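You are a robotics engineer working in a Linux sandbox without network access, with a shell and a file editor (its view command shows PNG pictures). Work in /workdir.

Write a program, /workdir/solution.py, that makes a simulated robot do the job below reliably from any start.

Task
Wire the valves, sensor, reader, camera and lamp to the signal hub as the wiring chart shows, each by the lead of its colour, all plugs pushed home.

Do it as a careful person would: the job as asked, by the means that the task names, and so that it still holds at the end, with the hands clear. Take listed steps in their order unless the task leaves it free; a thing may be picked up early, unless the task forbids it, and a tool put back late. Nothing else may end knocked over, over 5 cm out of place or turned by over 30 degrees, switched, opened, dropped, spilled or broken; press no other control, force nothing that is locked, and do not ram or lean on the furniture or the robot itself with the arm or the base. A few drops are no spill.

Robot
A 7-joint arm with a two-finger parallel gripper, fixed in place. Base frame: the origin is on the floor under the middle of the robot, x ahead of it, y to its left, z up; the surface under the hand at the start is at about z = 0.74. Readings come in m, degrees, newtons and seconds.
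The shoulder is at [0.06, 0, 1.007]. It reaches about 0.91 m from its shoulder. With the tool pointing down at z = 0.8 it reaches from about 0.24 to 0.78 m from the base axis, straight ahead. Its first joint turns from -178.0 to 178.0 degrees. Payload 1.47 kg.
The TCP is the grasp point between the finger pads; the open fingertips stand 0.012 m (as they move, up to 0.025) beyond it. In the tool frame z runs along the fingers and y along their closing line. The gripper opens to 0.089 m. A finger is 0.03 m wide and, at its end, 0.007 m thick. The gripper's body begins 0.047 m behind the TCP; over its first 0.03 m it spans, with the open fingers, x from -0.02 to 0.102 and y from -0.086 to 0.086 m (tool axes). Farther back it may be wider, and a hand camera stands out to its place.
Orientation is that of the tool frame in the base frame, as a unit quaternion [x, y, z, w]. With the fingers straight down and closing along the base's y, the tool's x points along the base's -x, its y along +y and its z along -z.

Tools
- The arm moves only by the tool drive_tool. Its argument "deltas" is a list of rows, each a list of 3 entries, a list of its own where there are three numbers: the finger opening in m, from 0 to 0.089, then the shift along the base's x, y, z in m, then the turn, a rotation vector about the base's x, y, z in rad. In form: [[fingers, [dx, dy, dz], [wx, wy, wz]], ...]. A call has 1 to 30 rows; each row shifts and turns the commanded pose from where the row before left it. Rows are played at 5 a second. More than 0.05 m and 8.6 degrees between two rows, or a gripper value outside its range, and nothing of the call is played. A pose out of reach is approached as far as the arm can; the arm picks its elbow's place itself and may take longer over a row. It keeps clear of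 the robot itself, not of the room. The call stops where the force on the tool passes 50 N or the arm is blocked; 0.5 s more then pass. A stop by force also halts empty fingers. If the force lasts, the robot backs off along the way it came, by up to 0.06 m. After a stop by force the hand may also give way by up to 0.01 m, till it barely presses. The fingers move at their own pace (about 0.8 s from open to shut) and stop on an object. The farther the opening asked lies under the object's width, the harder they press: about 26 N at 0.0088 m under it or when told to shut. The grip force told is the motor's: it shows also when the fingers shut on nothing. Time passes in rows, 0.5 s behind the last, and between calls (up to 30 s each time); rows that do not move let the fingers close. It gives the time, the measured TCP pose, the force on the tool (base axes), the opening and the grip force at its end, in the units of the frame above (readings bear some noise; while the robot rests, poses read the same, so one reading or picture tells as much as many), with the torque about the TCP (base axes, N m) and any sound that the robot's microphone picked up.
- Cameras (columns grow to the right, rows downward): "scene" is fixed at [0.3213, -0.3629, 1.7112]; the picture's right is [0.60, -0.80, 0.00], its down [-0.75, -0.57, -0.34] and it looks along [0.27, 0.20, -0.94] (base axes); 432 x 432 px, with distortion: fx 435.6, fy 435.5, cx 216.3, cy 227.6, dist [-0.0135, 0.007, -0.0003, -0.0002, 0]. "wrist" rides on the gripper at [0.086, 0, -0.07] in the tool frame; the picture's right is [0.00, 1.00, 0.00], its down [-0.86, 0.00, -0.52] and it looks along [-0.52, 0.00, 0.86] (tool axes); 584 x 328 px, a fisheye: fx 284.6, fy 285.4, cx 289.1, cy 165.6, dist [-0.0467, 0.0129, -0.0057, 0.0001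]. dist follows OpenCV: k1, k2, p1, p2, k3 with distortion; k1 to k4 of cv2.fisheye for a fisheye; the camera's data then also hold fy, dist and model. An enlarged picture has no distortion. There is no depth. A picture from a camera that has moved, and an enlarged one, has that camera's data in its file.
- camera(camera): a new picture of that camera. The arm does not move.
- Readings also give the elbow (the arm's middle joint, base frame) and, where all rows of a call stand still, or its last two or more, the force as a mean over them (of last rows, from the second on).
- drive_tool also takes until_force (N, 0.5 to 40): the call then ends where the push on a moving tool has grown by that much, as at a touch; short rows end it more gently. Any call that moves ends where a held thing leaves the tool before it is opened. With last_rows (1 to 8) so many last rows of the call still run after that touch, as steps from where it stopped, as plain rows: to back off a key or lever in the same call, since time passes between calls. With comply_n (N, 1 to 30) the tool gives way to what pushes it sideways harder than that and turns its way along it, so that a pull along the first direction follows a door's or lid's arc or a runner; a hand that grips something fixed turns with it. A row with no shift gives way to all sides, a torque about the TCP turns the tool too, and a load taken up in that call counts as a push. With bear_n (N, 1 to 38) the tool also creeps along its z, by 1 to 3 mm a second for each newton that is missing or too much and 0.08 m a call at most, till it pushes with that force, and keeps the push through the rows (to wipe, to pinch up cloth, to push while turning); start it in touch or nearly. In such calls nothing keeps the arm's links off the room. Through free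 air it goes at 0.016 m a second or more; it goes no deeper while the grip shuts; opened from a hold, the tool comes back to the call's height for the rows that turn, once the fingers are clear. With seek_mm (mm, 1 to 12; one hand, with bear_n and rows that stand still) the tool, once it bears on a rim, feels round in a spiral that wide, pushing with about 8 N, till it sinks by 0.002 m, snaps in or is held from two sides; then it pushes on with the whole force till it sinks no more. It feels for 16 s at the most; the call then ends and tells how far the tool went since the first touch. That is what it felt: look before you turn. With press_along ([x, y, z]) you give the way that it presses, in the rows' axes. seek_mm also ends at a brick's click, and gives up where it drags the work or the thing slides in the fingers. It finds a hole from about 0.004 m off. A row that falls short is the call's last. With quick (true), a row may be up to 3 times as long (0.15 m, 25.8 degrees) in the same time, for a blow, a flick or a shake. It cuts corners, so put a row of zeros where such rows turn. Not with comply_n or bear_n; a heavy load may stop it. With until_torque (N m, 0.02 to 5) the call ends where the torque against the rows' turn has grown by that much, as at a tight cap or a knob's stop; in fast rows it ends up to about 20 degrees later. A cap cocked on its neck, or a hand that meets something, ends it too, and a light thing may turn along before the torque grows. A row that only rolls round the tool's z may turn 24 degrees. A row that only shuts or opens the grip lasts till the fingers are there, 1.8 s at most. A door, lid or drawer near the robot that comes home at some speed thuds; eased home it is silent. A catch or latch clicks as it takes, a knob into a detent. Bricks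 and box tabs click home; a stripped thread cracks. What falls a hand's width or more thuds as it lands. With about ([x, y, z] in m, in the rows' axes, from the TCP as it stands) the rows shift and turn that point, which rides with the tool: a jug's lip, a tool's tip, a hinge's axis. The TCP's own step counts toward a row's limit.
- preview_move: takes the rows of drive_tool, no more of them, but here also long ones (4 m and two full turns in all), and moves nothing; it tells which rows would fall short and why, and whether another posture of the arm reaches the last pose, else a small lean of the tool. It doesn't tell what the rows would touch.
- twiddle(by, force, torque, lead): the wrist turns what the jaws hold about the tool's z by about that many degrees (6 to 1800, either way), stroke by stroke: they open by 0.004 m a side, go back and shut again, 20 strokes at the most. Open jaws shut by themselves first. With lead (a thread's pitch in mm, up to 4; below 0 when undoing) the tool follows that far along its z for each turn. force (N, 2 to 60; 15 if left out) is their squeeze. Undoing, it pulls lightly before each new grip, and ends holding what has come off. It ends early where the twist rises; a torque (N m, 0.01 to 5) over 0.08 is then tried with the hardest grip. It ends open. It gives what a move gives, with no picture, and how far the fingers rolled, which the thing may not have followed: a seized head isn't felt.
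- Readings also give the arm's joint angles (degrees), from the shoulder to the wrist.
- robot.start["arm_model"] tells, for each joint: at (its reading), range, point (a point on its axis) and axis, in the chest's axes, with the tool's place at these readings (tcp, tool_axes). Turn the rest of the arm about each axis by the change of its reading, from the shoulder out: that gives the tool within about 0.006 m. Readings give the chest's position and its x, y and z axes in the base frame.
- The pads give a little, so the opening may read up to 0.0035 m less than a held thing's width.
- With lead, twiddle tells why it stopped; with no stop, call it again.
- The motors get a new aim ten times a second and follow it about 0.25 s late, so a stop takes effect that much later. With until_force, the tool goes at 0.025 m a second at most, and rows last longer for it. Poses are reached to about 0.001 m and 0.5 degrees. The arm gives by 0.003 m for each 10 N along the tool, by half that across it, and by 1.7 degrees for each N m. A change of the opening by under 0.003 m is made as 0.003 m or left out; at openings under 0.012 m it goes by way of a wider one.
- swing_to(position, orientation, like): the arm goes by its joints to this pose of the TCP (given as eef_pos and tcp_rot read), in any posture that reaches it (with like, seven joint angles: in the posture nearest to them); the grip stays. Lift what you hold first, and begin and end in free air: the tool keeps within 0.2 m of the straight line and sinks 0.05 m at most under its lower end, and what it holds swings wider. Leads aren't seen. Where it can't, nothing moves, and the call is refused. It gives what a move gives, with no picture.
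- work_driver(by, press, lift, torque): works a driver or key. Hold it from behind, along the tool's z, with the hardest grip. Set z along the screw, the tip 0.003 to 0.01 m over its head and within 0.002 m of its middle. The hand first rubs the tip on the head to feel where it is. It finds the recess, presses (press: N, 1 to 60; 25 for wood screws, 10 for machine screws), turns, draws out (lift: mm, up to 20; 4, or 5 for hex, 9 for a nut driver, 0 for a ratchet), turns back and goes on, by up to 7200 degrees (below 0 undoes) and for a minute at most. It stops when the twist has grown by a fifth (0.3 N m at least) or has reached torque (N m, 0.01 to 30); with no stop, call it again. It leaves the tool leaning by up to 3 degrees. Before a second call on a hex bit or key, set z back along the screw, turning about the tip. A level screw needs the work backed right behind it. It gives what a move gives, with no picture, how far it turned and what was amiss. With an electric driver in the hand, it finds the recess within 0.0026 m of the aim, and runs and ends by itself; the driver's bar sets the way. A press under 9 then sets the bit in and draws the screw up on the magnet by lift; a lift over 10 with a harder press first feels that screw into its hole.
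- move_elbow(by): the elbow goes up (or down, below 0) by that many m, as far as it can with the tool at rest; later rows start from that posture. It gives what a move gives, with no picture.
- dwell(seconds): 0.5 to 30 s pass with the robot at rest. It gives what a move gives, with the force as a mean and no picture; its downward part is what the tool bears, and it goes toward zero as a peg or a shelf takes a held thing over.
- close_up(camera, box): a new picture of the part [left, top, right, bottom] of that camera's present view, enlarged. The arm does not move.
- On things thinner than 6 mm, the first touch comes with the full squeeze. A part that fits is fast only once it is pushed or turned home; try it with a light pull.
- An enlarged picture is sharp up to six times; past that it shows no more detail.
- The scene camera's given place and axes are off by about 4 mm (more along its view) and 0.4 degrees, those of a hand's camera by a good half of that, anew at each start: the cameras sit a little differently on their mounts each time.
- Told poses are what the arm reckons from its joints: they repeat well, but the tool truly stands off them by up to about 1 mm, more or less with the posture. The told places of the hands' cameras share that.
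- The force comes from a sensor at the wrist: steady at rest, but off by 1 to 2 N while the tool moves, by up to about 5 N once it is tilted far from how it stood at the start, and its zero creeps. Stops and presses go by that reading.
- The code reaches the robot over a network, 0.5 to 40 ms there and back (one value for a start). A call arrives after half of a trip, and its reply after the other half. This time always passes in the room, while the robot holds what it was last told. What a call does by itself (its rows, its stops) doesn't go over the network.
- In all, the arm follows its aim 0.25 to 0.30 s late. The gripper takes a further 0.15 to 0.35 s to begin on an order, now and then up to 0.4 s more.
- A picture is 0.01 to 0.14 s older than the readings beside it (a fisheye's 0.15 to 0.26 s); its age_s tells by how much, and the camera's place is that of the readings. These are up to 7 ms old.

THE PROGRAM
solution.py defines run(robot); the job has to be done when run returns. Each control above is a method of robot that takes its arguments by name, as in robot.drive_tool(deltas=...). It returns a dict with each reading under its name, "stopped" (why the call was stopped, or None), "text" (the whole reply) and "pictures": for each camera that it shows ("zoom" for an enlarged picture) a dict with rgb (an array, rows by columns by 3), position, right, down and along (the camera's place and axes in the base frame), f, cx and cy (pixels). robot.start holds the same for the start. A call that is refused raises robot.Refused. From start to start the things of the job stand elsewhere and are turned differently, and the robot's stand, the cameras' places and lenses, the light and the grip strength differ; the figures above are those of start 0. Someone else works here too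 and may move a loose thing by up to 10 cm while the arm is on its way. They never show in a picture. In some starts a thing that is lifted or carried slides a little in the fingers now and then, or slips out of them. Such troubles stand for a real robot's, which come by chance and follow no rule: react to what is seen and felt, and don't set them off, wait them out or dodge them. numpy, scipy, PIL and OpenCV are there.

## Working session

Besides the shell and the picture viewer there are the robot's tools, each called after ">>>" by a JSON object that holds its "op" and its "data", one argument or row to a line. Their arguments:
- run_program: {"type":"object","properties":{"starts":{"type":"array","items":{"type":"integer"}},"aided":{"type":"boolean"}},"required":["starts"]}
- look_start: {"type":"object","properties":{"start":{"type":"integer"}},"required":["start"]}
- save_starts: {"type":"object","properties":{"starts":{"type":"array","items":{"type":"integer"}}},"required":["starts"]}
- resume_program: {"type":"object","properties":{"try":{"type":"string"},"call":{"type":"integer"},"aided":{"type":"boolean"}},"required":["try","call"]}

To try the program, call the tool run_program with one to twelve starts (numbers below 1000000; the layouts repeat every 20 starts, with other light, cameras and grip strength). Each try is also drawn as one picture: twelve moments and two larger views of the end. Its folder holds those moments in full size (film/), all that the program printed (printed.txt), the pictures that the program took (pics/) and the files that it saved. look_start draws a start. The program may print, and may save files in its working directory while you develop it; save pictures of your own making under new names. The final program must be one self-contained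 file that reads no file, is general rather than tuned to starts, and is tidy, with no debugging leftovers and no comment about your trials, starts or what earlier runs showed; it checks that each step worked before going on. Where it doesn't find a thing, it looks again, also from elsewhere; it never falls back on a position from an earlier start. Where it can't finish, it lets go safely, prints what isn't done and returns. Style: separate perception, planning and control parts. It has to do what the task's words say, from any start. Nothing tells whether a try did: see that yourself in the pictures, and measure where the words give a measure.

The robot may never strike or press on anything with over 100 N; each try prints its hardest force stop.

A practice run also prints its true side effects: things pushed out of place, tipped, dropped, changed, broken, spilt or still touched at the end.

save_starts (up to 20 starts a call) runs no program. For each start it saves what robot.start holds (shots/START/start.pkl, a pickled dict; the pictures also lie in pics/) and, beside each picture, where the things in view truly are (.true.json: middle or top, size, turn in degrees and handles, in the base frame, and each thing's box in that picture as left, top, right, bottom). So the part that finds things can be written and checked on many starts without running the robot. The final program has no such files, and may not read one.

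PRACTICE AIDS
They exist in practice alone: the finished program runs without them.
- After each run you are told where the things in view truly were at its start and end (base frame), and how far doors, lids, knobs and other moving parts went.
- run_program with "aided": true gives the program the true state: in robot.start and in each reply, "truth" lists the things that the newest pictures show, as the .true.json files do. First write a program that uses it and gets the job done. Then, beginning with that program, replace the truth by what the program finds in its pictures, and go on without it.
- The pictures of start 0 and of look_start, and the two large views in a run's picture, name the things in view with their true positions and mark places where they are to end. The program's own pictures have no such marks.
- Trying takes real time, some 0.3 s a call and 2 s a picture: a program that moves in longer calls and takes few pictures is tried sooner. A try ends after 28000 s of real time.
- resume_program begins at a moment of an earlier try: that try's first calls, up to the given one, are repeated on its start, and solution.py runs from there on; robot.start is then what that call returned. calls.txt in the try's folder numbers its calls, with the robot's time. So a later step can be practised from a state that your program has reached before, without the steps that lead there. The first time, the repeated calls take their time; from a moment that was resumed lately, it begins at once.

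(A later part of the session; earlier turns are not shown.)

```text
                                                                                                                                                                                                                                                                                                                                                                                                                                                                                                                                                                                                                                                                                                                                                                                                                                                                                                                                                                                                                                                                                                                                                                                                                                                                                                                                                                                                                                                                                                                                                                                                                                                                                                                                                                                                                                                                                                                                                                                                                                                                                                                                                                                                                                                                                                                                                                                                                           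                                                                                                                                                        
END 1938 s real

start 3: the program ran to its end; ended at 863 s after 482 calls; force stops 0; side effects: none; picture: runs/013_start3/film.png
truly, at the start (base frame, m): red lead middle [0.444, 0.106, 0.743]; red plug middle [0.562, 0.119, 0.747], turned -97.0 degrees; red plug middle [0.556, 0.067, 0.747], turned -97.0 degrees; blue lead middle [0.542, 0.192, 0.743]; blue plug middle [0.656, 0.225, 0.747], turned -87.0 degrees; blue plug middle [0.659, 0.173, 0.747], turned -87.0 degrees; yellow lead middle [0.541, -0.007, 0.743]; yellow plug middle [0.652, 0.042, 0.747], turned -78.0 degrees; yellow plug middle [0.662, -0.009, 0.747], turned -78.0 degrees; black lead middle [0.517, -0.137, 0.744]; black plug middle [0.604, -0.053, 0.747], turned -59.0 degrees; black plug middle [0.631, -0.107, 0.748], turned -60.0 degrees; green lead middle [0.531, -0.297, 0.743]; green plug middle [0.649, -0.308, 0.747], turned -108.0 degrees; green plug middle [0.633, -0.357, 0.747], turned -108.0 degrees; purple lead middle [0.535, -0.149, 0.745]
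truly, at the end (base frame, m): red lead middle [0.597, 0.135, 0.76]; red plug middle [0.693, 0.252, 0.78], turned -89.0 degrees; red plug middle [0.693, 0.015, 0.78], turned -90.0 degrees; blue lead middle [0.584, 0.132, 0.761]; blue plug middle [0.693, 0.208, 0.78], turned -90.0 degrees; blue plug middle [0.693, 0.055, 0.78], turned -90.0 degrees; yellow lead middle [0.589, 0.055, 0.756]; yellow plug middle [0.695, 0.134, 0.78], turned -91.0 degrees; yellow plug middle [0.695, -0.025, 0.78], turned -90.0 degrees; black lead middle [0.586, -0.155, 0.762]; black plug middle [0.693, -0.065, 0.781], turned -89.0 degrees; black plug middle [0.692, -0.214, 0.781], turned -91.0 degrees; green lead middle [0.597, -0.227, 0.767]; green plug middle [0.693, -0.105, 0.78], turned -90.0 degrees; green plug middle [0.693, -0.351, 0.78], turned -90.0 degrees; purple lead middle [0.588, -0.189, 0.763]
                                                                                                                                                                                                                                                                                                                                                                                                                                                                                                                                                                                                                                                                                                                                                                                                                                                                                                                                                                                                                                                                                                                                                                                                                                                                                                                                                                                                                                                                                                                                                        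                                                                                                                                                                                                                                                                                                                                                                                                                                                                                                                                                                                                                                                                                                                                                                                                                                                                                                                                                                                                                           
END 1633 s real

start 5: the program ran to its end; ended at 856 s after 469 calls; force stops 0; side effects: none; picture: runs/013_start5/film.png
truly, at the start (base frame, m): red lead middle [0.518, 0.137, 0.743]; red plug middle [0.636, 0.124, 0.747], turned -109.0 degrees; red plug middle [0.619, 0.075, 0.747], turned -109.0 degrees; blue lead middle [0.543, 0.222, 0.743]; blue plug middle [0.654, 0.264, 0.747], turned -82.0 degrees; blue plug middle [0.661, 0.213, 0.747], turned -82.0 degrees; yellow lead middle [0.533, 0.012, 0.743]; yellow plug middle [0.653, 0.029, 0.747], turned -94.0 degrees; yellow plug middle [0.649, -0.023, 0.747], turned -94.0 degrees; black lead middle [0.54, -0.111, 0.743]; black plug middle [0.648, -0.076, 0.747], turned -77.0 degrees; black plug middle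 [0.66, -0.127, 0.747], turned -77.0 degrees; green lead middle [0.479, -0.359, 0.743]; green plug middle [0.58, -0.296, 0.747], turned -71.0 degrees; green plug middle [0.597, -0.346, 0.747], turned -71.0 degrees; purple lead middle [0.461, -0.168, 0.743]
truly, at the end (base frame, m): red lead middle [0.596, 0.134, 0.765]; red plug middle [0.693, 0.252, 0.78], turned -89.0 degrees; red plug middle [0.693, 0.015, 0.78], turned -90.0 degrees; blue lead middle [0.584, 0.133, 0.76]; blue plug middle [0.693, 0.208, 0.78], turned -90.0 degrees; blue plug middle [0.693, 0.055, 0.781], turned -90.0 degrees; yellow lead middle [0.584, 0.057, 0.762]; yellow plug middle [0.695, 0.133, 0.78], turned -90.0 degrees; yellow plug middle [0.695, -0.025, 0.78], turned -90.0 degrees; black lead middle [0.584, -0.132, 0.761]; black plug middle [0.693, -0.065, 0.78], turned -90.0 degrees; black plug middle [0.693, -0.215, 0.78], turned -91.0 degrees; green lead middle [0.597, -0.227, 0.767]; green plug middle [0.693, -0.105, 0.781], turned -90.0 degrees; green plug middle [0.693, -0.351, 0.78], turned -90.0 degrees; purple lead middle [0.583, -0.214, 0.76]
                                                                                                                                                                                                                                                                                                                                                                                                                                                                                                                                                                                                                                                                                                                                                                                                                                                                                                                                                                                                                                                                                                                                                                                                                                                                                        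                                                                                                                                                                                                                                                                                                                                                                                                                                                                                                                                                                                                                                                                                                                                                                                                                                                                                                                                                                                                                                                                                                                                                                                                                                                                                           
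END 1595 s real

start 6: the program ran to its end; ended at 817 s after 443 calls; force stops 0; side effects: none; picture: runs/013_start6/film.png
truly, at the start (base frame, m): red lead middle [0.495, 0.143, 0.743]; red plug middle [0.607, 0.128, 0.747], turned -119.0 degrees; red plug middle [0.595, 0.07, 0.747], turned -112.0 degrees; blue lead middle [0.463, 0.205, 0.744]; blue plug middle [0.574, 0.242, 0.747], turned -89.0 degrees; blue plug middle [0.584, 0.181, 0.748], turned -86.0 degrees; yellow lead middle [0.5, -0.004, 0.743]; yellow plug middle [0.615, 0.032, 0.747], turned -85.0 degrees; yellow plug middle [0.619, -0.02, 0.747], turned -85.0 degrees; black lead middle [0.534, -0.12, 0.743]; black plug middle [0.647, -0.085, 0.747], turned -86.0 degrees; black plug middle [0.651, -0.137, 0.747], turned -86.0 degrees; green lead middle [0.516, -0.349, 0.743]; green plug middle [0.629, -0.313, 0.747], turned -85.0 degrees; green plug middle [0.633, -0.364, 0.747], turned -85.0 degrees; purple lead middle [0.533, -0.218, 0.743]
truly, at the end (base frame, m): red lead middle [0.595, 0.135, 0.766]; red plug middle [0.693, 0.252, 0.78], turned -90.0 degrees; red plug middle [0.693, 0.015, 0.78], turned -90.0 degrees; blue lead middle [0.584, 0.133, 0.761]; blue plug middle [0.693, 0.208, 0.78], turned -90.0 degrees; blue plug middle [0.693, 0.055, 0.781], turned -90.0 degrees; yellow lead middle [0.585, 0.054, 0.76]; yellow plug middle [0.695, 0.133, 0.78], turned -90.0 degrees; yellow plug middle [0.695, -0.025, 0.78], turned -90.0 degrees; black lead middle [0.584, -0.139, 0.76]; black plug middle [0.693, -0.065, 0.78], turned -89.0 degrees; black plug middle [0.693, -0.215, 0.78], turned -91.0 degrees; green lead middle [0.597, -0.227, 0.766];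 green plug middle [0.693, -0.105, 0.78], turned -90.0 degrees; green plug middle [0.693, -0.351, 0.78], turned -90.0 degrees; purple lead middle [0.583, -0.213, 0.761]
                                                                                                                                                                                                                                                                                                                                                                                                                                                                                                                                                                                                                                                                                                                                                                                                                                                                                                                                                                                                                                                                                                                                                                                                                                                                                                                                                                                                                                                                                                                                                                                                                                                                                                                                                                                                                                                                                                                                                                                                                                                                                                                                                                                                                                                                                                                       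                                                                                                                                                                                                                                                            
END 1537 s real

start 8: the program ran to its end; ended at 926 s after 531 calls; force stops 0; side effects: none; picture: runs/013_start8/film.png
truly, at the start (base frame, m): red lead middle [0.48, 0.129, 0.744]; red plug middle [0.595, 0.102, 0.748], turned -114.0 degrees; red plug middle [0.583, 0.083, 0.747], turned -101.0 degrees; blue lead middle [0.502, 0.167, 0.744]; blue plug middle [0.599, 0.234, 0.747], turned -72.0 degrees; blue plug middle [0.62, 0.186, 0.747], turned -69.0 degrees; yellow lead middle [0.493, -0.015, 0.743]; yellow plug middle [0.601, 0.039, 0.747], turned -76.0 degrees; yellow plug middle [0.613, -0.011, 0.747], turned -76.0 degrees; black lead middle [0.52, -0.102, 0.743]; black plug middle [0.635, -0.073, 0.747], turned -89.0 degrees; black plug middle [0.636, -0.125, 0.747], turned -89.0 degrees; green lead middle [0.53, -0.298, 0.743]; green plug middle [0.645, -0.277, 0.747], turned -88.0 degrees; green plug middle [0.646, -0.328, 0.747], turned -94.0 degrees; purple lead middle [0.536, -0.201, 0.743]
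truly, at the end (base frame, m): red lead middle [0.597, 0.139, 0.762]; red plug middle [0.693, 0.252, 0.78], turned -90.0 degrees; red plug middle [0.693, 0.016, 0.78], turned -91.0 degrees; blue lead middle [0.585, 0.138, 0.76]; blue plug middle [0.693, 0.208, 0.78], turned -90.0 degrees; blue plug middle [0.693, 0.055, 0.78], turned -90.0 degrees; yellow lead middle [0.584, 0.054, 0.762]; yellow plug middle [0.695, 0.133, 0.78], turned -90.0 degrees; yellow plug middle [0.695, -0.025, 0.78], turned -90.0 degrees; black lead middle [0.584, -0.14, 0.76]; black plug middle [0.693, -0.065, 0.78], turned -89.0 degrees; black plug middle [0.693, -0.215, 0.78], turned -91.0 degrees; green lead middle [0.597, -0.227, 0.764]; green plug middle [0.693, -0.105, 0.78], turned -90.0 degrees; green plug middle [0.693, -0.351, 0.78], turned -90.0 degrees; purple lead middle [0.583, -0.211, 0.76]
                                                                                                                                                                                                                                                                                                                                                                                                                                                                                                                                                                                                                                                                                                                                                                                                                                                                                                                                                                                                                                                                                                                                                                                                                                                                                                                                                                                                                                                                                                                                                             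                                                                                                                                                                                                                                                                                                                                                                                                                                                                                                                                                                                                                                                                                                                                                                                                                                                                                                                                                                                                                      
END 1785 s real

start 9: the program ran to its end; ended at 776 s after 428 calls; force stops 0; side effects: none; picture: runs/013_start9/film.png
truly, at the start (base frame, m): red lead middle [0.481, 0.079, 0.744]; red plug middle [0.598, 0.053, 0.747], turned -111.0 degrees; red plug middle [0.58, 0.024, 0.747], turned -109.0 degrees; blue lead middle [0.484, 0.121, 0.744]; blue plug middle [0.578, 0.181, 0.747], turned -77.0 degrees; blue plug middle [0.609, 0.129, 0.747], turned -76.0 degrees; yellow lead middle [0.484, -0.035, 0.743]; yellow plug middle [0.605, -0.023, 0.747], turned -97.0 degrees; yellow plug middle [0.598, -0.075, 0.747], turned -97.0 degrees; black lead middle [0.509, -0.173, 0.743]; black plug middle [0.615, -0.12, 0.747], turned -75.0 degrees; black plug middle [0.628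, -0.17, 0.747], turned -77.0 degrees; green lead middle [0.522, -0.428, 0.743]; green plug middle [0.621, -0.363, 0.747], turned -69.0 degrees; green plug middle [0.639, -0.411, 0.747], turned -69.0 degrees; purple lead middle [0.485, -0.239, 0.744]
truly, at the end (base frame, m): red lead middle [0.597, 0.087, 0.764]; red plug middle [0.693, 0.202, 0.78], turned -89.0 degrees; red plug middle [0.693, -0.035, 0.78], turned -91.0 degrees; blue lead middle [0.586, 0.094, 0.76]; blue plug middle [0.693, 0.158, 0.78], turned -90.0 degrees; blue plug middle [0.693, 0.005, 0.78], turned -90.0 degrees; yellow lead middle [0.584, 0.005, 0.762]; yellow plug middle [0.695, 0.083, 0.78], turned -90.0 degrees; yellow plug middle [0.695, -0.075, 0.78], turned -90.0 degrees; black lead middle [0.583, -0.191, 0.761]; black plug middle [0.693, -0.115, 0.78], turned -90.0 degrees; black plug middle [0.693, -0.265, 0.78], turned -90.0 degrees; green lead middle [0.598, -0.273, 0.763]; green plug middle [0.693, -0.155, 0.78], turned -90.0 degrees; green plug middle [0.693, -0.401, 0.78], turned -90.0 degrees; purple lead middle [0.584, -0.274, 0.76]
                                                                                                                                                                                                                                                                                                                                                                                                                                                                                                                                                                                                                                                                                                                                                                                                                                                                                                                                                                                                                                                                                                                                                                                                                                                                                               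                                                                                                                                                                                                                                                                                                                                                                                                                                                                                                                                                                                                                                                                                                                                                                                                                                                                                                                                                                                                                                                                                                                                                                                                                                                                                    
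END 1532 s real

start 13: the program ran to its end; ended at 850 s after 456 calls; force stops 0; side effects: none; picture: runs/013_start13/film.png
truly, at the start (base frame, m): red lead middle [0.456, 0.155, 0.743]; red plug middle [0.571, 0.184, 0.748], turned -90.0 degrees; red plug middle [0.572, 0.131, 0.747], turned -90.0 degrees; blue lead middle [0.549, 0.168, 0.744]; blue plug middle [0.635, 0.25, 0.747], turned -58.0 degrees; blue plug middle [0.661, 0.205, 0.747], turned -58.0 degrees; yellow lead middle [0.531, 0.084, 0.743]; yellow plug middle [0.654, 0.097, 0.747], turned -105.0 degrees; yellow plug middle [0.64, 0.046, 0.747], turned -105.0 degrees; black lead middle [0.487, -0.007, 0.743]; black plug middle [0.606, -0.01, 0.747], turned -104.0 degrees; black plug middle [0.593, -0.06, 0.747], turned -104.0 degrees; green lead middle [0.504, -0.26, 0.743]; green plug middle [0.622, -0.263, 0.747], turned -104.0 degrees; green plug middle [0.61, -0.313, 0.747], turned -104.0 degrees; purple lead middle [0.487, -0.149, 0.743]
truly, at the end (base frame, m): red lead middle [0.596, 0.185, 0.764]; red plug middle [0.693, 0.302, 0.78], turned -89.0 degrees; red plug middle [0.693, 0.065, 0.78], turned -90.0 degrees; blue lead middle [0.584, 0.182, 0.761]; blue plug middle [0.693, 0.258, 0.78], turned -90.0 degrees; blue plug middle [0.693, 0.105, 0.78], turned -90.0 degrees; yellow lead middle [0.586, 0.095, 0.76]; yellow plug middle [0.695, 0.183, 0.78], turned -89.0 degrees; yellow plug middle [0.695, 0.025, 0.78], turned -90.0 degrees; black lead middle [0.584, -0.092, 0.761]; black plug middle [0.693, -0.015, 0.781], turned -90.0 degrees; black plug middle [0.693, -0.165, 0.78], turned -90.0 degrees; green lead middle [0.596, -0.177, 0.767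]; green plug middle [0.693, -0.055, 0.78], turned -90.0 degrees; green plug middle [0.693, -0.3, 0.78], turned -91.0 degrees; purple lead middle [0.583, -0.164, 0.76]
                                                                                                                                                                                                                                                                                                                                                                                                                                                                                                                                                                                                                                                                                                                                                                                                                                                                                                                                                                                                                                                                                                                                                                                                                                                                                                                                                                                                                                                                                                                                                                                                                                                                                                                                                                                                                                                                                                                                                                                                                                                                                                                                                                                                                                                                                                                        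                                                                                                                                                                                                                                                           
END 1584 s real

start 14: the program ran to its end; ended at 703 s after 411 calls; force stops 0; side effects: none; picture: runs/013_start14/film.png
truly, at the start (base frame, m): red lead middle [0.457, 0.094, 0.743]; red plug middle [0.571, 0.125, 0.747], turned -87.0 degrees; red plug middle [0.574, 0.073, 0.747], turned -87.0 degrees; blue lead middle [0.497, 0.203, 0.743]; blue plug middle [0.594, 0.272, 0.747], turned -67.0 degrees; blue plug middle [0.614, 0.224, 0.747], turned -67.0 degrees; yellow lead middle [0.534, 0.033, 0.743]; yellow plug middle [0.651, 0.067, 0.747], turned -88.0 degrees; yellow plug middle [0.652, 0.015, 0.747], turned -88.0 degrees; black lead middle [0.502, -0.112, 0.743]; black plug middle [0.616, -0.081, 0.747], turned -87.0 degrees; black plug middle [0.619, -0.133, 0.747], turned -87.0 degrees; green lead middle [0.468, -0.277, 0.743]; green plug middle [0.585, -0.282, 0.747], turned -103.0 degrees; green plug middle [0.575, -0.327, 0.747], turned -111.0 degrees; purple lead middle [0.548, -0.203, 0.743]
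truly, at the end (base frame, m): red lead middle [0.596, 0.133, 0.762]; red plug middle [0.693, 0.252, 0.78], turned -90.0 degrees; red plug middle [0.693, 0.015, 0.78], turned -90.0 degrees; blue lead middle [0.584, 0.131, 0.762]; blue plug middle [0.693, 0.208, 0.78], turned -90.0 degrees; blue plug middle [0.693, 0.055, 0.78], turned -90.0 degrees; yellow lead middle [0.585, 0.052, 0.76]; yellow plug middle [0.695, 0.133, 0.78], turned -90.0 degrees; yellow plug middle [0.695, -0.025, 0.78], turned -90.0 degrees; black lead middle [0.584, -0.141, 0.76]; black plug middle [0.693, -0.065, 0.78], turned -89.0 degrees; black plug middle [0.693, -0.215, 0.78], turned -90.0 degrees; green lead middle [0.597, -0.227, 0.764]; green plug middle [0.693, -0.105, 0.78], turned -90.0 degrees; green plug middle [0.693, -0.351, 0.78], turned -90.0 degrees; purple lead middle [0.583, -0.209, 0.761]
                                                                                                                                                                                                                                                                                                                                                                                                                                                                                                                                                                                                                                                                                                                                                                                                                                                                                                                                                                                                                                                                                                                                                                                                                                                                                                                                                                                                                                                                                                                                                           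                                                                                                                                                                                                                                                                                                                                                                                                                                                                                                                                                                                                                                                                                                                                                                                                                                                                                                                                                                                                                        
END 1366 s real

start 18: the program ran to its end; ended at 1338 s after 794 calls; force stops 0; side effects: none; picture: runs/013_start18/film.png
truly, at the start (base frame, m): red lead middle [0.495, 0.013, 0.743]; red plug middle [0.608, 0.048, 0.747], turned -86.0 degrees; red plug middle [0.612, -0.004, 0.747], turned -86.0 degrees; blue lead middle [0.533, 0.122, 0.743]; blue plug middle [0.649, 0.143, 0.747], turned -92.0 degrees; blue plug middle [0.647, 0.091, 0.747], turned -92.0 degrees; yellow lead middle [0.512, -0.06, 0.743]; yellow plug middle [0.631, -0.041, 0.747], turned -93.0 degrees; yellow plug middle [0.628, -0.092, 0.747], turned -93.0 degrees; black lead middle [0.497, -0.166, 0.743]; black plug middle [0.615, -0.165, 0.747], turned -102.0 degrees; black plug middle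 [0.604, -0.215, 0.747], turned -102.0 degrees; green lead middle [0.493, -0.458, 0.743]; green plug middle [0.588, -0.387, 0.747], turned -66.0 degrees; green plug middle [0.609, -0.435, 0.747], turned -66.0 degrees; purple lead middle [0.514, -0.311, 0.743]
truly, at the end (base frame, m): red lead middle [0.597, 0.031, 0.764]; red plug middle [0.693, 0.152, 0.78], turned -90.0 degrees; red plug middle [0.693, -0.085, 0.78], turned -90.0 degrees; blue lead middle [0.584, 0.032, 0.761]; blue plug middle [0.693, 0.108, 0.78], turned -90.0 degrees; blue plug middle [0.693, -0.045, 0.78], turned -90.0 degrees; yellow lead middle [0.585, -0.045, 0.76]; yellow plug middle [0.695, 0.033, 0.78], turned -90.0 degrees; yellow plug middle [0.695, -0.125, 0.78], turned -90.0 degrees; black lead middle [0.585, -0.238, 0.76]; black plug middle [0.693, -0.165, 0.781], turned -90.0 degrees; black plug middle [0.693, -0.314, 0.781], turned -92.0 degrees; green lead middle [0.598, -0.332, 0.763]; green plug middle [0.693, -0.205, 0.78], turned -88.0 degrees; green plug middle [0.693, -0.45, 0.78], turned -91.0 degrees; purple lead middle [0.593, -0.3, 0.762]
                                                                                                                                                                                                                                                                                                                                                                                                                                                                                                                                                                                                                                                                                                                                                                                                                                                                                                                                                                                                                                                                                                                                                                                                                                                                                     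                                                                                                                                                                                                                                                                                                                                                                                                                                                                                                                                                                                                                                                                                                                                                                                                                                                                                                                                                                                                                                                                                                                                                                                                                                                                                              
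END 2644 s real

start 19: the program ran to its end; ended at 1086 s after 583 calls; force stops 0; side effects: none; picture: runs/013_start19/film.png
truly, at the start (base frame, m): red lead middle [0.536, 0.189, 0.743]; red plug middle [0.656, 0.197, 0.747], turned -106.0 degrees; red plug middle [0.642, 0.147, 0.747], turned -106.0 degrees; blue lead middle [0.427, 0.244, 0.743]; blue plug middle [0.539, 0.284, 0.747], turned -83.0 degrees; blue plug middle [0.545, 0.232, 0.747], turned -83.0 degrees; yellow lead middle [0.525, 0.034, 0.743]; yellow plug middle [0.633, 0.088, 0.747], turned -75.0 degrees; yellow plug middle [0.646, 0.038, 0.747], turned -79.0 degrees; black lead middle [0.515, -0.019, 0.745]; black plug middle [0.634, -0.02, 0.747], turned -102.0 degrees; black plug middle [0.621, -0.07, 0.747], turned -101.0 degrees; green lead middle [0.484, -0.262, 0.743]; green plug middle [0.599, -0.232, 0.747], turned -88.0 degrees; green plug middle [0.601, -0.284, 0.747], turned -88.0 degrees; purple lead middle [0.513, -0.154, 0.743]
truly, at the end (base frame, m): red lead middle [0.596, 0.181, 0.764]; red plug middle [0.693, 0.302, 0.78], turned -89.0 degrees; red plug middle [0.693, 0.065, 0.781], turned -90.0 degrees; blue lead middle [0.584, 0.181, 0.761]; blue plug middle [0.693, 0.258, 0.78], turned -90.0 degrees; blue plug middle [0.693, 0.105, 0.78], turned -90.0 degrees; yellow lead middle [0.585, 0.105, 0.759]; yellow plug middle [0.695, 0.183, 0.78], turned -90.0 degrees; yellow plug middle [0.695, 0.025, 0.78], turned -90.0 degrees; black lead middle [0.584, -0.09, 0.76]; black plug middle [0.693, -0.015, 0.78], turned -89.0 degrees; black plug middle [0.693, -0.165, 0.78], turned -91.0 degrees; green lead middle [0.597, -0.178, 0.765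]; green plug middle [0.693, -0.055, 0.78], turned -90.0 degrees; green plug middle [0.693, -0.301, 0.78], turned -90.0 degrees; purple lead middle [0.583, -0.162, 0.761]
                                                                                                                                                                                                                                                                                                                                                                                                                                                                                                                                                                                                                                                                                                                                                                                                                                                                                                                                                                                                                                                                                                                                                                                                                                                                                                                                                                                                                                                                                                                                                                                                                                                                                                                                                                                                                                                                                                                                                                                                                                                                                                                                                                                                                                                                                                                     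                                                                                                                                                                                                                                                              
END 1994 s real
```

```bash
cd /workdir; cp -r src src_v3; cd dev; python over.py 013 | sed -e 's/ IN <snap>//' | awk '/^=====/ || /!|UNPLUG|RESEAT|seek|touch|STOP|pop|AUDIT|Not done|All|Error|hang|g-|g[1-9]/' | cut -c1-260
```

```text
===== 013_start0
 ~ ~ ~ SCAN AUDIT
#37 196s purD [599,-288 y-6] hang-purple0.2 g0.78 t0.10 -0.8/10
#91 372s blaD [631,-154 y7] g0.34 t0.10 IN !black plug does not sit well in fingers.
#113 468s bluD [667,171 y7] g0.34 t0.10 IN seek <snap> 0.4/10
#141 575s redD ~ [611,43 y-16] hang-red1.0 g2.02 t0.25 TOW(628,61 y-11)
#187 710s yelD [659,-14 y-2] g0.36 t0.10 IN seek <snap> -0.1/9
#274 980s bluH1 [700,109 y23] hang-yellow1.0 hang-black1.0 g- t1.88 UNPLUG:yelD(668,48 y-11) <pop>
#291 1046s bluH1 [700,110 y23] hang-yellow0.4 g0.50 t0.17 -0.7/7
#390 1408s blaD [682,-171 y-7] hang-purple1.0 g0.42 t0.11 -1.3/10
#444 1578s greD [653,-387 y-42] g0.34 t0.10 -1.5/9 AUDIT -1.8/10 -0.3/10 -1.2/10 0.3/10 -0.7/8 -0.7/10 0.0/9 0.6/8 RESEAT:redH2 <pop> <snap> -0.6/8 -0.1/8 0.0/8 0.3/10 0.2/9 AUDIT -2.8/10 -0.8/8 -1.1/10 0.4/10 -0.4/8 -0.7/10 0.1/9 -0.3/8 0.1/7 0.0/8 0.1/10 1.1
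All plugs are home.
===== 013_start1
 ~ ~ ~ SCAN AUDIT
#155 599s blaD [649,-175 y-8] g0.34 t0.10 seek -0.3/10
#296 1011s purH6 [670,-213 y13] hang-purple0.1 g0.48 t0.11 0.0/10
#351 1217s greH5 [675,-353 y18] hang-purple0.4 g0.26 t0.14 -0.1/9
#405 1415s redD [599,105 y42] g0.34 t0.10 0.0/9 AUDIT -1.5/10 0.7/10 0.4/10 0.4/10 -0.3/9 0.2/9 0.1/9 0.1/8 0.3/10 0.0/9 -0.2/9 -0.1/9
All plugs are home.
===== 013_start13
 ~ ~ ~ SCAN AUDIT
#30 169s redD ~ [588,184,746 y0] g1.17 t0.17 TOW(589,256 y18)
#103 439s greD ~ [626,-316,746 y-14] g0.34 t0.10 seek 0.0/10
#148 594s purD [616,-188,746 y-6] hang-purple0.3 g0.86 t0.10 -0.1/10
#359 1298s bluH1* [681,211,746 y13] hang-yellow0.6 t0.10 TOW(669,229 y19)
#375 1341s yelD ~ [660,129,746 y34] hang-red1.0 g0.50 t0.12 -0.3/8
#404 1449s bluH1 [701,214,746 y1] hang-yellow1.0 g0.80 t0.36 -0.3/9 AUDIT -0.2/10 0.0/10 -0.4/9 0.6/10 0.2/9 -0.5/10 -0.1/9 -0.3/8 0.1/8 -0.1/8 -0.6/10 ~ -1.5/9
All plugs are home.
===== 013_start14
 ~ ~ ~ SCAN AUDIT
#57 243s purD* [681,-229,746 y-3] hang-green1.0 hang-purple0.5 t0.19 TOW(670,-319 y-26)
#100 395s purH6 [682,-176,746 y1] hang-purple0.4 g0.89 t0.23 -0.2/10
#333 1110s greH5 [640,-245,746 y31] hang-purple1.0 g0.18 t0.10 -0.8/8
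#361 1237s purD [660,-272,746 y-37] g0.37 t0.11 0.0/10 AUDIT -0.6/10 0.5/10 -0.3/10 0.2/10 -0.6/9 -1.2/10 -0.5/9 -0.4/8 -0.2/9 -0.5/10 -0.7/10 -0.8/9
All plugs are home.
===== 013_start18
 ~ ~ ~ SCAN AUDIT
#31 169s greD [625,-427,746 y23] g0.34 t0.10 seek -0.8/9
#146 555s yelH3 [643,-92,746 y-2] g0.17 t0.10 seek 0.3/10
#246 858s bluH1 [662,92,746 y-5] hang-red0.5 g0.17 t0.10 -0.4/8
#275 939s blaD [690,-218,746 y-1] hang-purple1.0 g0.67 t0.18 IN !a finger came down on something beside black plug.
#421 1459s blaD [691,-219,746 y-2] hang-purple1.0 hang-black0.3 g1.06 t0.44 IN !a finger came down on something beside black plug.
#433 1493s blaD* [691,-219,746 y-2] hang-purple1.0 t0.52 TOW(671,-339 y-33)
#450 1546s greH5 [616,-370,746 y53] hang-purple1.0 g0.60 t0.35 seek 0.0/8
#478 1676s blaD !black plug is not where it seemed to be. !black plug cannot be taken as it lies. SCAN AUDIT AUDIT -1.9/9 2.7/8 RESEAT:purD <pop> <snap> -0.4/10 8.4/3 3.5/2 1.1/10 RESEAT:purH6 <pop> <snap> 0.6/10 0.0/8 0.0/10 0.8/9 0.1/8 0.0/9 -0.2/8 -0.2/10 -
#558 1874s blaD !black plug is not where it seemed to be. UNPLUG:purH6(671,-352 y-31) <pop>
#577 1948s purH6 !purple plug is not where it seemed to be. !purple plug cannot be taken as it lies. SCAN AUDIT
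#587 1972s purH6 !purple plug is not where it seemed to be. !purple plug cannot be taken as it lies. SCAN AUDIT
#597 1998s purH6 !purple plug is not where it seemed to be. !purple plug cannot be taken as it lies. SCAN AUDIT
#607 2023s purH6 !purple plug is not where it seemed to be. !purple plug cannot be taken as it lies. SCAN AUDIT
#617 2048s blaD [686,-330,746 y-33] hang-blue0.4 g0.94 t0.30 IN !a finger came down on something beside black plug.
#629 2080s purH6 !purple plug is not where it seemed to be. !purple plug cannot be taken as it lies. SCAN AUDIT
#639 2105s blaD [685,-329,750 y-32] hang-blue0.8 g0.80 t0.35 IN seek touch seek 8.1/3 3.2/3 !black plug does not show home in black lead's device. SCAN AUDIT
#687 2292s purH6 ~ [597,-390,750 y-89] hang-green1.0 hang-purple1.0 g0.22 t0.10 IN !fingers did not shut on purple plug alone.
#703 2358s blaD ~ [701,-319,746 y-18] hang-blue1.0 hang-black0.3 g0.86 t0.44 seek -0.4/10 AUDIT -1.6/9 1.4/9 RESEAT:purD <pop> <snap> 0.1/10 -0.3/10 0.2/0 1.5/0 0.1/9 1.1/10 RESEAT:blaH4 <pop> <snap> -0.7/10 0.9/9 0.4/9 0.2/9 0.4/9 0.0/10 0.0/9
    if _time.time() - _T0 > _LIMIT: raise SystemError('time limit')
SystemError: time limit
===== 013_start19
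 ~ ~ ~ SCAN AUDIT
#88 352s redD [674,191 y-13] hang-blue1.0 g- t0.11 TOW(669,311 y19)
#106 436s redD [668,307,748 y17] g0.13 t0.10 seek -0.8/9
#134 517s purD* [649,-164 y6] hang-green1.0 hang-purple0.2 t0.18 TOW(649,-260 y-18)
#177 662s purH6 [643,-112 y7] hang-purple0.3 g0.70 t0.10 -0.4/9
#304 1073s purD ~ [622,-330 y-57] hang-green1.0 g0.43 t0.10 -0.4/9
#370 1320s yelD* ~ [656,122 y35] hang-red1.0 t0.17 TOW(609,68 y29)
#390 1388s yelD* [647,123 y38] hang-red1.0 t0.30 TOW(609,69 y31)
#453 1580s yelD ~ [639,126 y43] hang-blue1.0 g2.09 t0.57 UNPLUG:bluH1(669,56 y-15) <pop>
#528 1835s redH2 [670,203 y-23] g0.17 t0.10 -0.6/8 AUDIT ~ -1.3/10 -0.4/9 -0.6/10 -0.2/10 -0.6/8 -0.7/10 0.0/9 -0.6/8 -0.2/9 -0.5/8 -0.4/10 ~ -0.8/8
All plugs are home.
===== 013_start2
 ~ ~ ~ SCAN AUDIT
#31 159s redD ~ [578,221,748 y-8] g1.14 t0.20 TOW(587,203 y-13)
#104 439s blaH4 [613,41,748 y-4] g0.17 t0.10 IN seek STOP[the force on the t] STOP[the force on the t] !black plug was lost or held back on its way. !black plug was lost or held back on its way.
#138 565s yelH3 [669,109,748 y5] g0.17 t0.10 seek 0.1/9
#214 799s yelD [676,155,748 y23] hang-red1.0 g0.81 t0.30 -1.8/9
#241 901s bluH1 [684,271,748 y21] hang-yellow0.8 g0.64 t0.25 -0.6/10
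#269 981s greD [662,-249,748 y1] g0.34 t0.10 IN ~ <snap> seek 0.0/9
#298 1086s purH6* [628,-83,748 y-4] hang-purple0.1 hang-black0.5 t0.25 TOW(648,6 y17)
#315 1173s blaD ~ [636,-68,748 y-32] g0.34 t0.10 IN !black plug does not sit well in fingers.
#357 1337s greH5* ~ [686,-195,748 y12] hang-black0.2 t0.29 TOW(669,-213 y8)
#403 1496s blaD [646,-65,748 y-10] g0.55 t0.12 IN seek <snap> 0.1/10
#490 1777s greH5 [679,-204,748 y11] hang-purple0.4 g0.39 t0.30 0.0/7 AUDIT 0.5/9 0.7/9 0.5/10 -0.1/10 -0.7/8 -0.5/10 -0.5/9 -0.8/8 -1.6/8 -1.3/8 ~ -2.5/10 -2.3/9
All plugs are home.
===== 013_start3
 ~ ~ ~ SCAN AUDIT
#79 339s greH5* [691,-288 y17] hang-green0.3 hang-black1.0 t0.22 TOW(669,-312 y12)
#122 496s blaD [642,-99 y50] g0.34 t0.10 seek -0.1/10
#149 596s purH6 [689,-156 y21] hang-black0.6 g0.37 t0.21 -0.5/10
#177 677s blaH4 [604,-59 y68] g0.17 t0.10 seek -0.3/9
#368 1307s yelD ~ [656,69 y36] hang-red1.0 g1.86 t0.13 TOW(669,111 y42)
#413 1464s bluH1 [709,165 y6] hang-yellow1.0 hang-black0.8 g2.34 t0.34 TOW(669,165 y8)
#430 1510s bluH1 [679,152 y-1] hang-yellow1.0 g0.62 t0.24 -0.9/9 AUDIT -0.6/10 0.1/10 0.1/9 -0.2/10 -0.5/9 -1.1/9 -0.4/9 -0.4/9 -0.5/9 -0.1/8 -0.5/10 -0.8/9
All plugs are home.
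===== 013_start5
 ~ ~ ~ SCAN AUDIT
#193 694s bluH1 [690,147 y-10] hang-yellow1.0 hang-black1.0 g0.18 t0.10 -0.7/8
#220 767s yelD [610,-1 y-1] hang-yellow1.0 g0.49 t0.12 seek -0.4/9
#247 868s yelH3 [635,-26 y-37] g0.17 t0.10 seek -0.2/9
#364 1272s purH6 [602,-154 y46] hang-black1.0 g0.18 t0.10 -0.1/10
#418 1465s greH5 [677,-308 y13] g0.28 t0.12 -0.8/9 AUDIT -2.4/10 -0.2/10 -0.7/10 -0.2/10 -0.7/9 -0.4/10 0.1/9 -0.6/9 -0.6/8 -0.2/9 -0.5/10 -0.6/9
All plugs are home.
===== 013_start6
 ~ ~ ~ SCAN AUDIT
#60 268s redD [621,118,746 y-28] hang-blue1.0 g0.93 t0.25 -0.9/8
#89 381s yelH3 [633,-18,746 y5] g0.17 t0.10 seek 0.1/9
#143 550s purH6* [664,-189,746 y1] hang-purple0.2 t0.10 TOW(589,-231 y-15)
#186 678s purH6 [604,-219,746 y3] hang-purple1.0 hang-black1.0 g1.11 t0.25 IN ~ <snap> -0.2/10
#359 1275s yelD ~ [663,69,746 y33] hang-red1.0 g0.39 t0.11 -0.7/8
#388 1380s bluH1 ~ [674,153,746 y-16] hang-yellow0.2 g0.18 t0.10 -1.3/7 AUDIT ~ -1.2/10 0.5/10 0.2/9 0.2/10 -0.3/8 -0.3/10 0.0/9 -0.3/8 -0.5/8 -0.4/9 -0.9/10 -0.6/8
All plugs are home.
===== 013_start8
 ~ ~ ~ SCAN AUDIT
#58 254s purD* [670,-214 y4] hang-purple0.3 t0.10 TOW(650,-322 y-25)
#101 405s purH6 [665,-164 y6] hang-purple0.3 g0.73 t0.10 -0.4/9
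#198 698s redD ~ [614,94 y-35] hang-red1.0 g2.55 t0.27 TOW(649,94 y-30)
#334 1172s bluH1 [700,144 y-7] hang-yellow1.0 hang-black1.0 g0.54 t0.11 -0.7/7
#390 1384s purD* [648,-323 y-33] hang-green0.4 hang-purple0.5 t0.10 TOW(650,-431 y-51)
#433 1539s purD ~ [632,-393 y-59] g0.36 t0.10 ~ -1.0/10 AUDIT -0.3/10 0.1/10 -0.4/10 0.0/10 1.2/9 RESEAT:greH5 <pop> <snap> -0.5/8 -0.2/10 -0.1/9 -1.0/8 -0.8/7 -2.2/7 -1.1/10 -0.8/8 AUDIT -1.2/10 0.3/10 0.0/10 0.1/10 -0.2/8 -0.8/10 -0.3/9 -1.8/7 -0.6/7 -0.7/7 
All plugs are home.
===== 013_start9
 ~ ~ ~ SCAN AUDIT
#130 512s blaH4 [632,-113,746 y29] g0.17 t0.10 IN seek <snap> -0.1/10
#319 1162s redH2 ~ [595,12,746 y-47] hang-yellow1.0 g0.17 t0.10 -0.2/8
#348 1282s bluH1 [702,76,746 y-10] hang-yellow1.0 hang-black0.6 g0.50 t0.10 -0.1/8
#375 1367s yelD ~ [600,7,746 y51] hang-red1.0 g0.34 t0.10 0.0/9 AUDIT -1.2/10 0.0/8 -0.1/10 0.4/10 -0.4/8 -0.1/10 0.2/9 0.1/8 0.0/9 0.1/10 -0.1/10 0.1/9
All plugs are home.
```

```bash
cd /workdir; ls; wc -l src/*.py dev/tail.py; cat build.sh
```

```text
build.sh
dev
pics
runs
shots
solution.py
src
src_v1
src_v2
src_v3
start0
  250 src/00_head.py
   93 src/10_view.py
  133 src/20_rail.py
   96 src/30_chart.py
  234 src/40_plugs.py
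  201 src/50_plan.py
  180 src/55_order.py
  145 src/60_hand.py
  128 src/62_look.py
  165 src/65_handle.py
  189 src/70_job.py
  100 dev/tail.py
 1914 total
#!/bin/bash
cd /workdir; cat src/*.py > solution.py
if [ "$1" != final ]; then cat dev/tail.py >> solution.py; fi
if [ -n "$2" ]; then cat "$2" >> solution.py; fi
python -c "import ast;ast.parse(open('solution.py').read())" && wc -l solution.py
```

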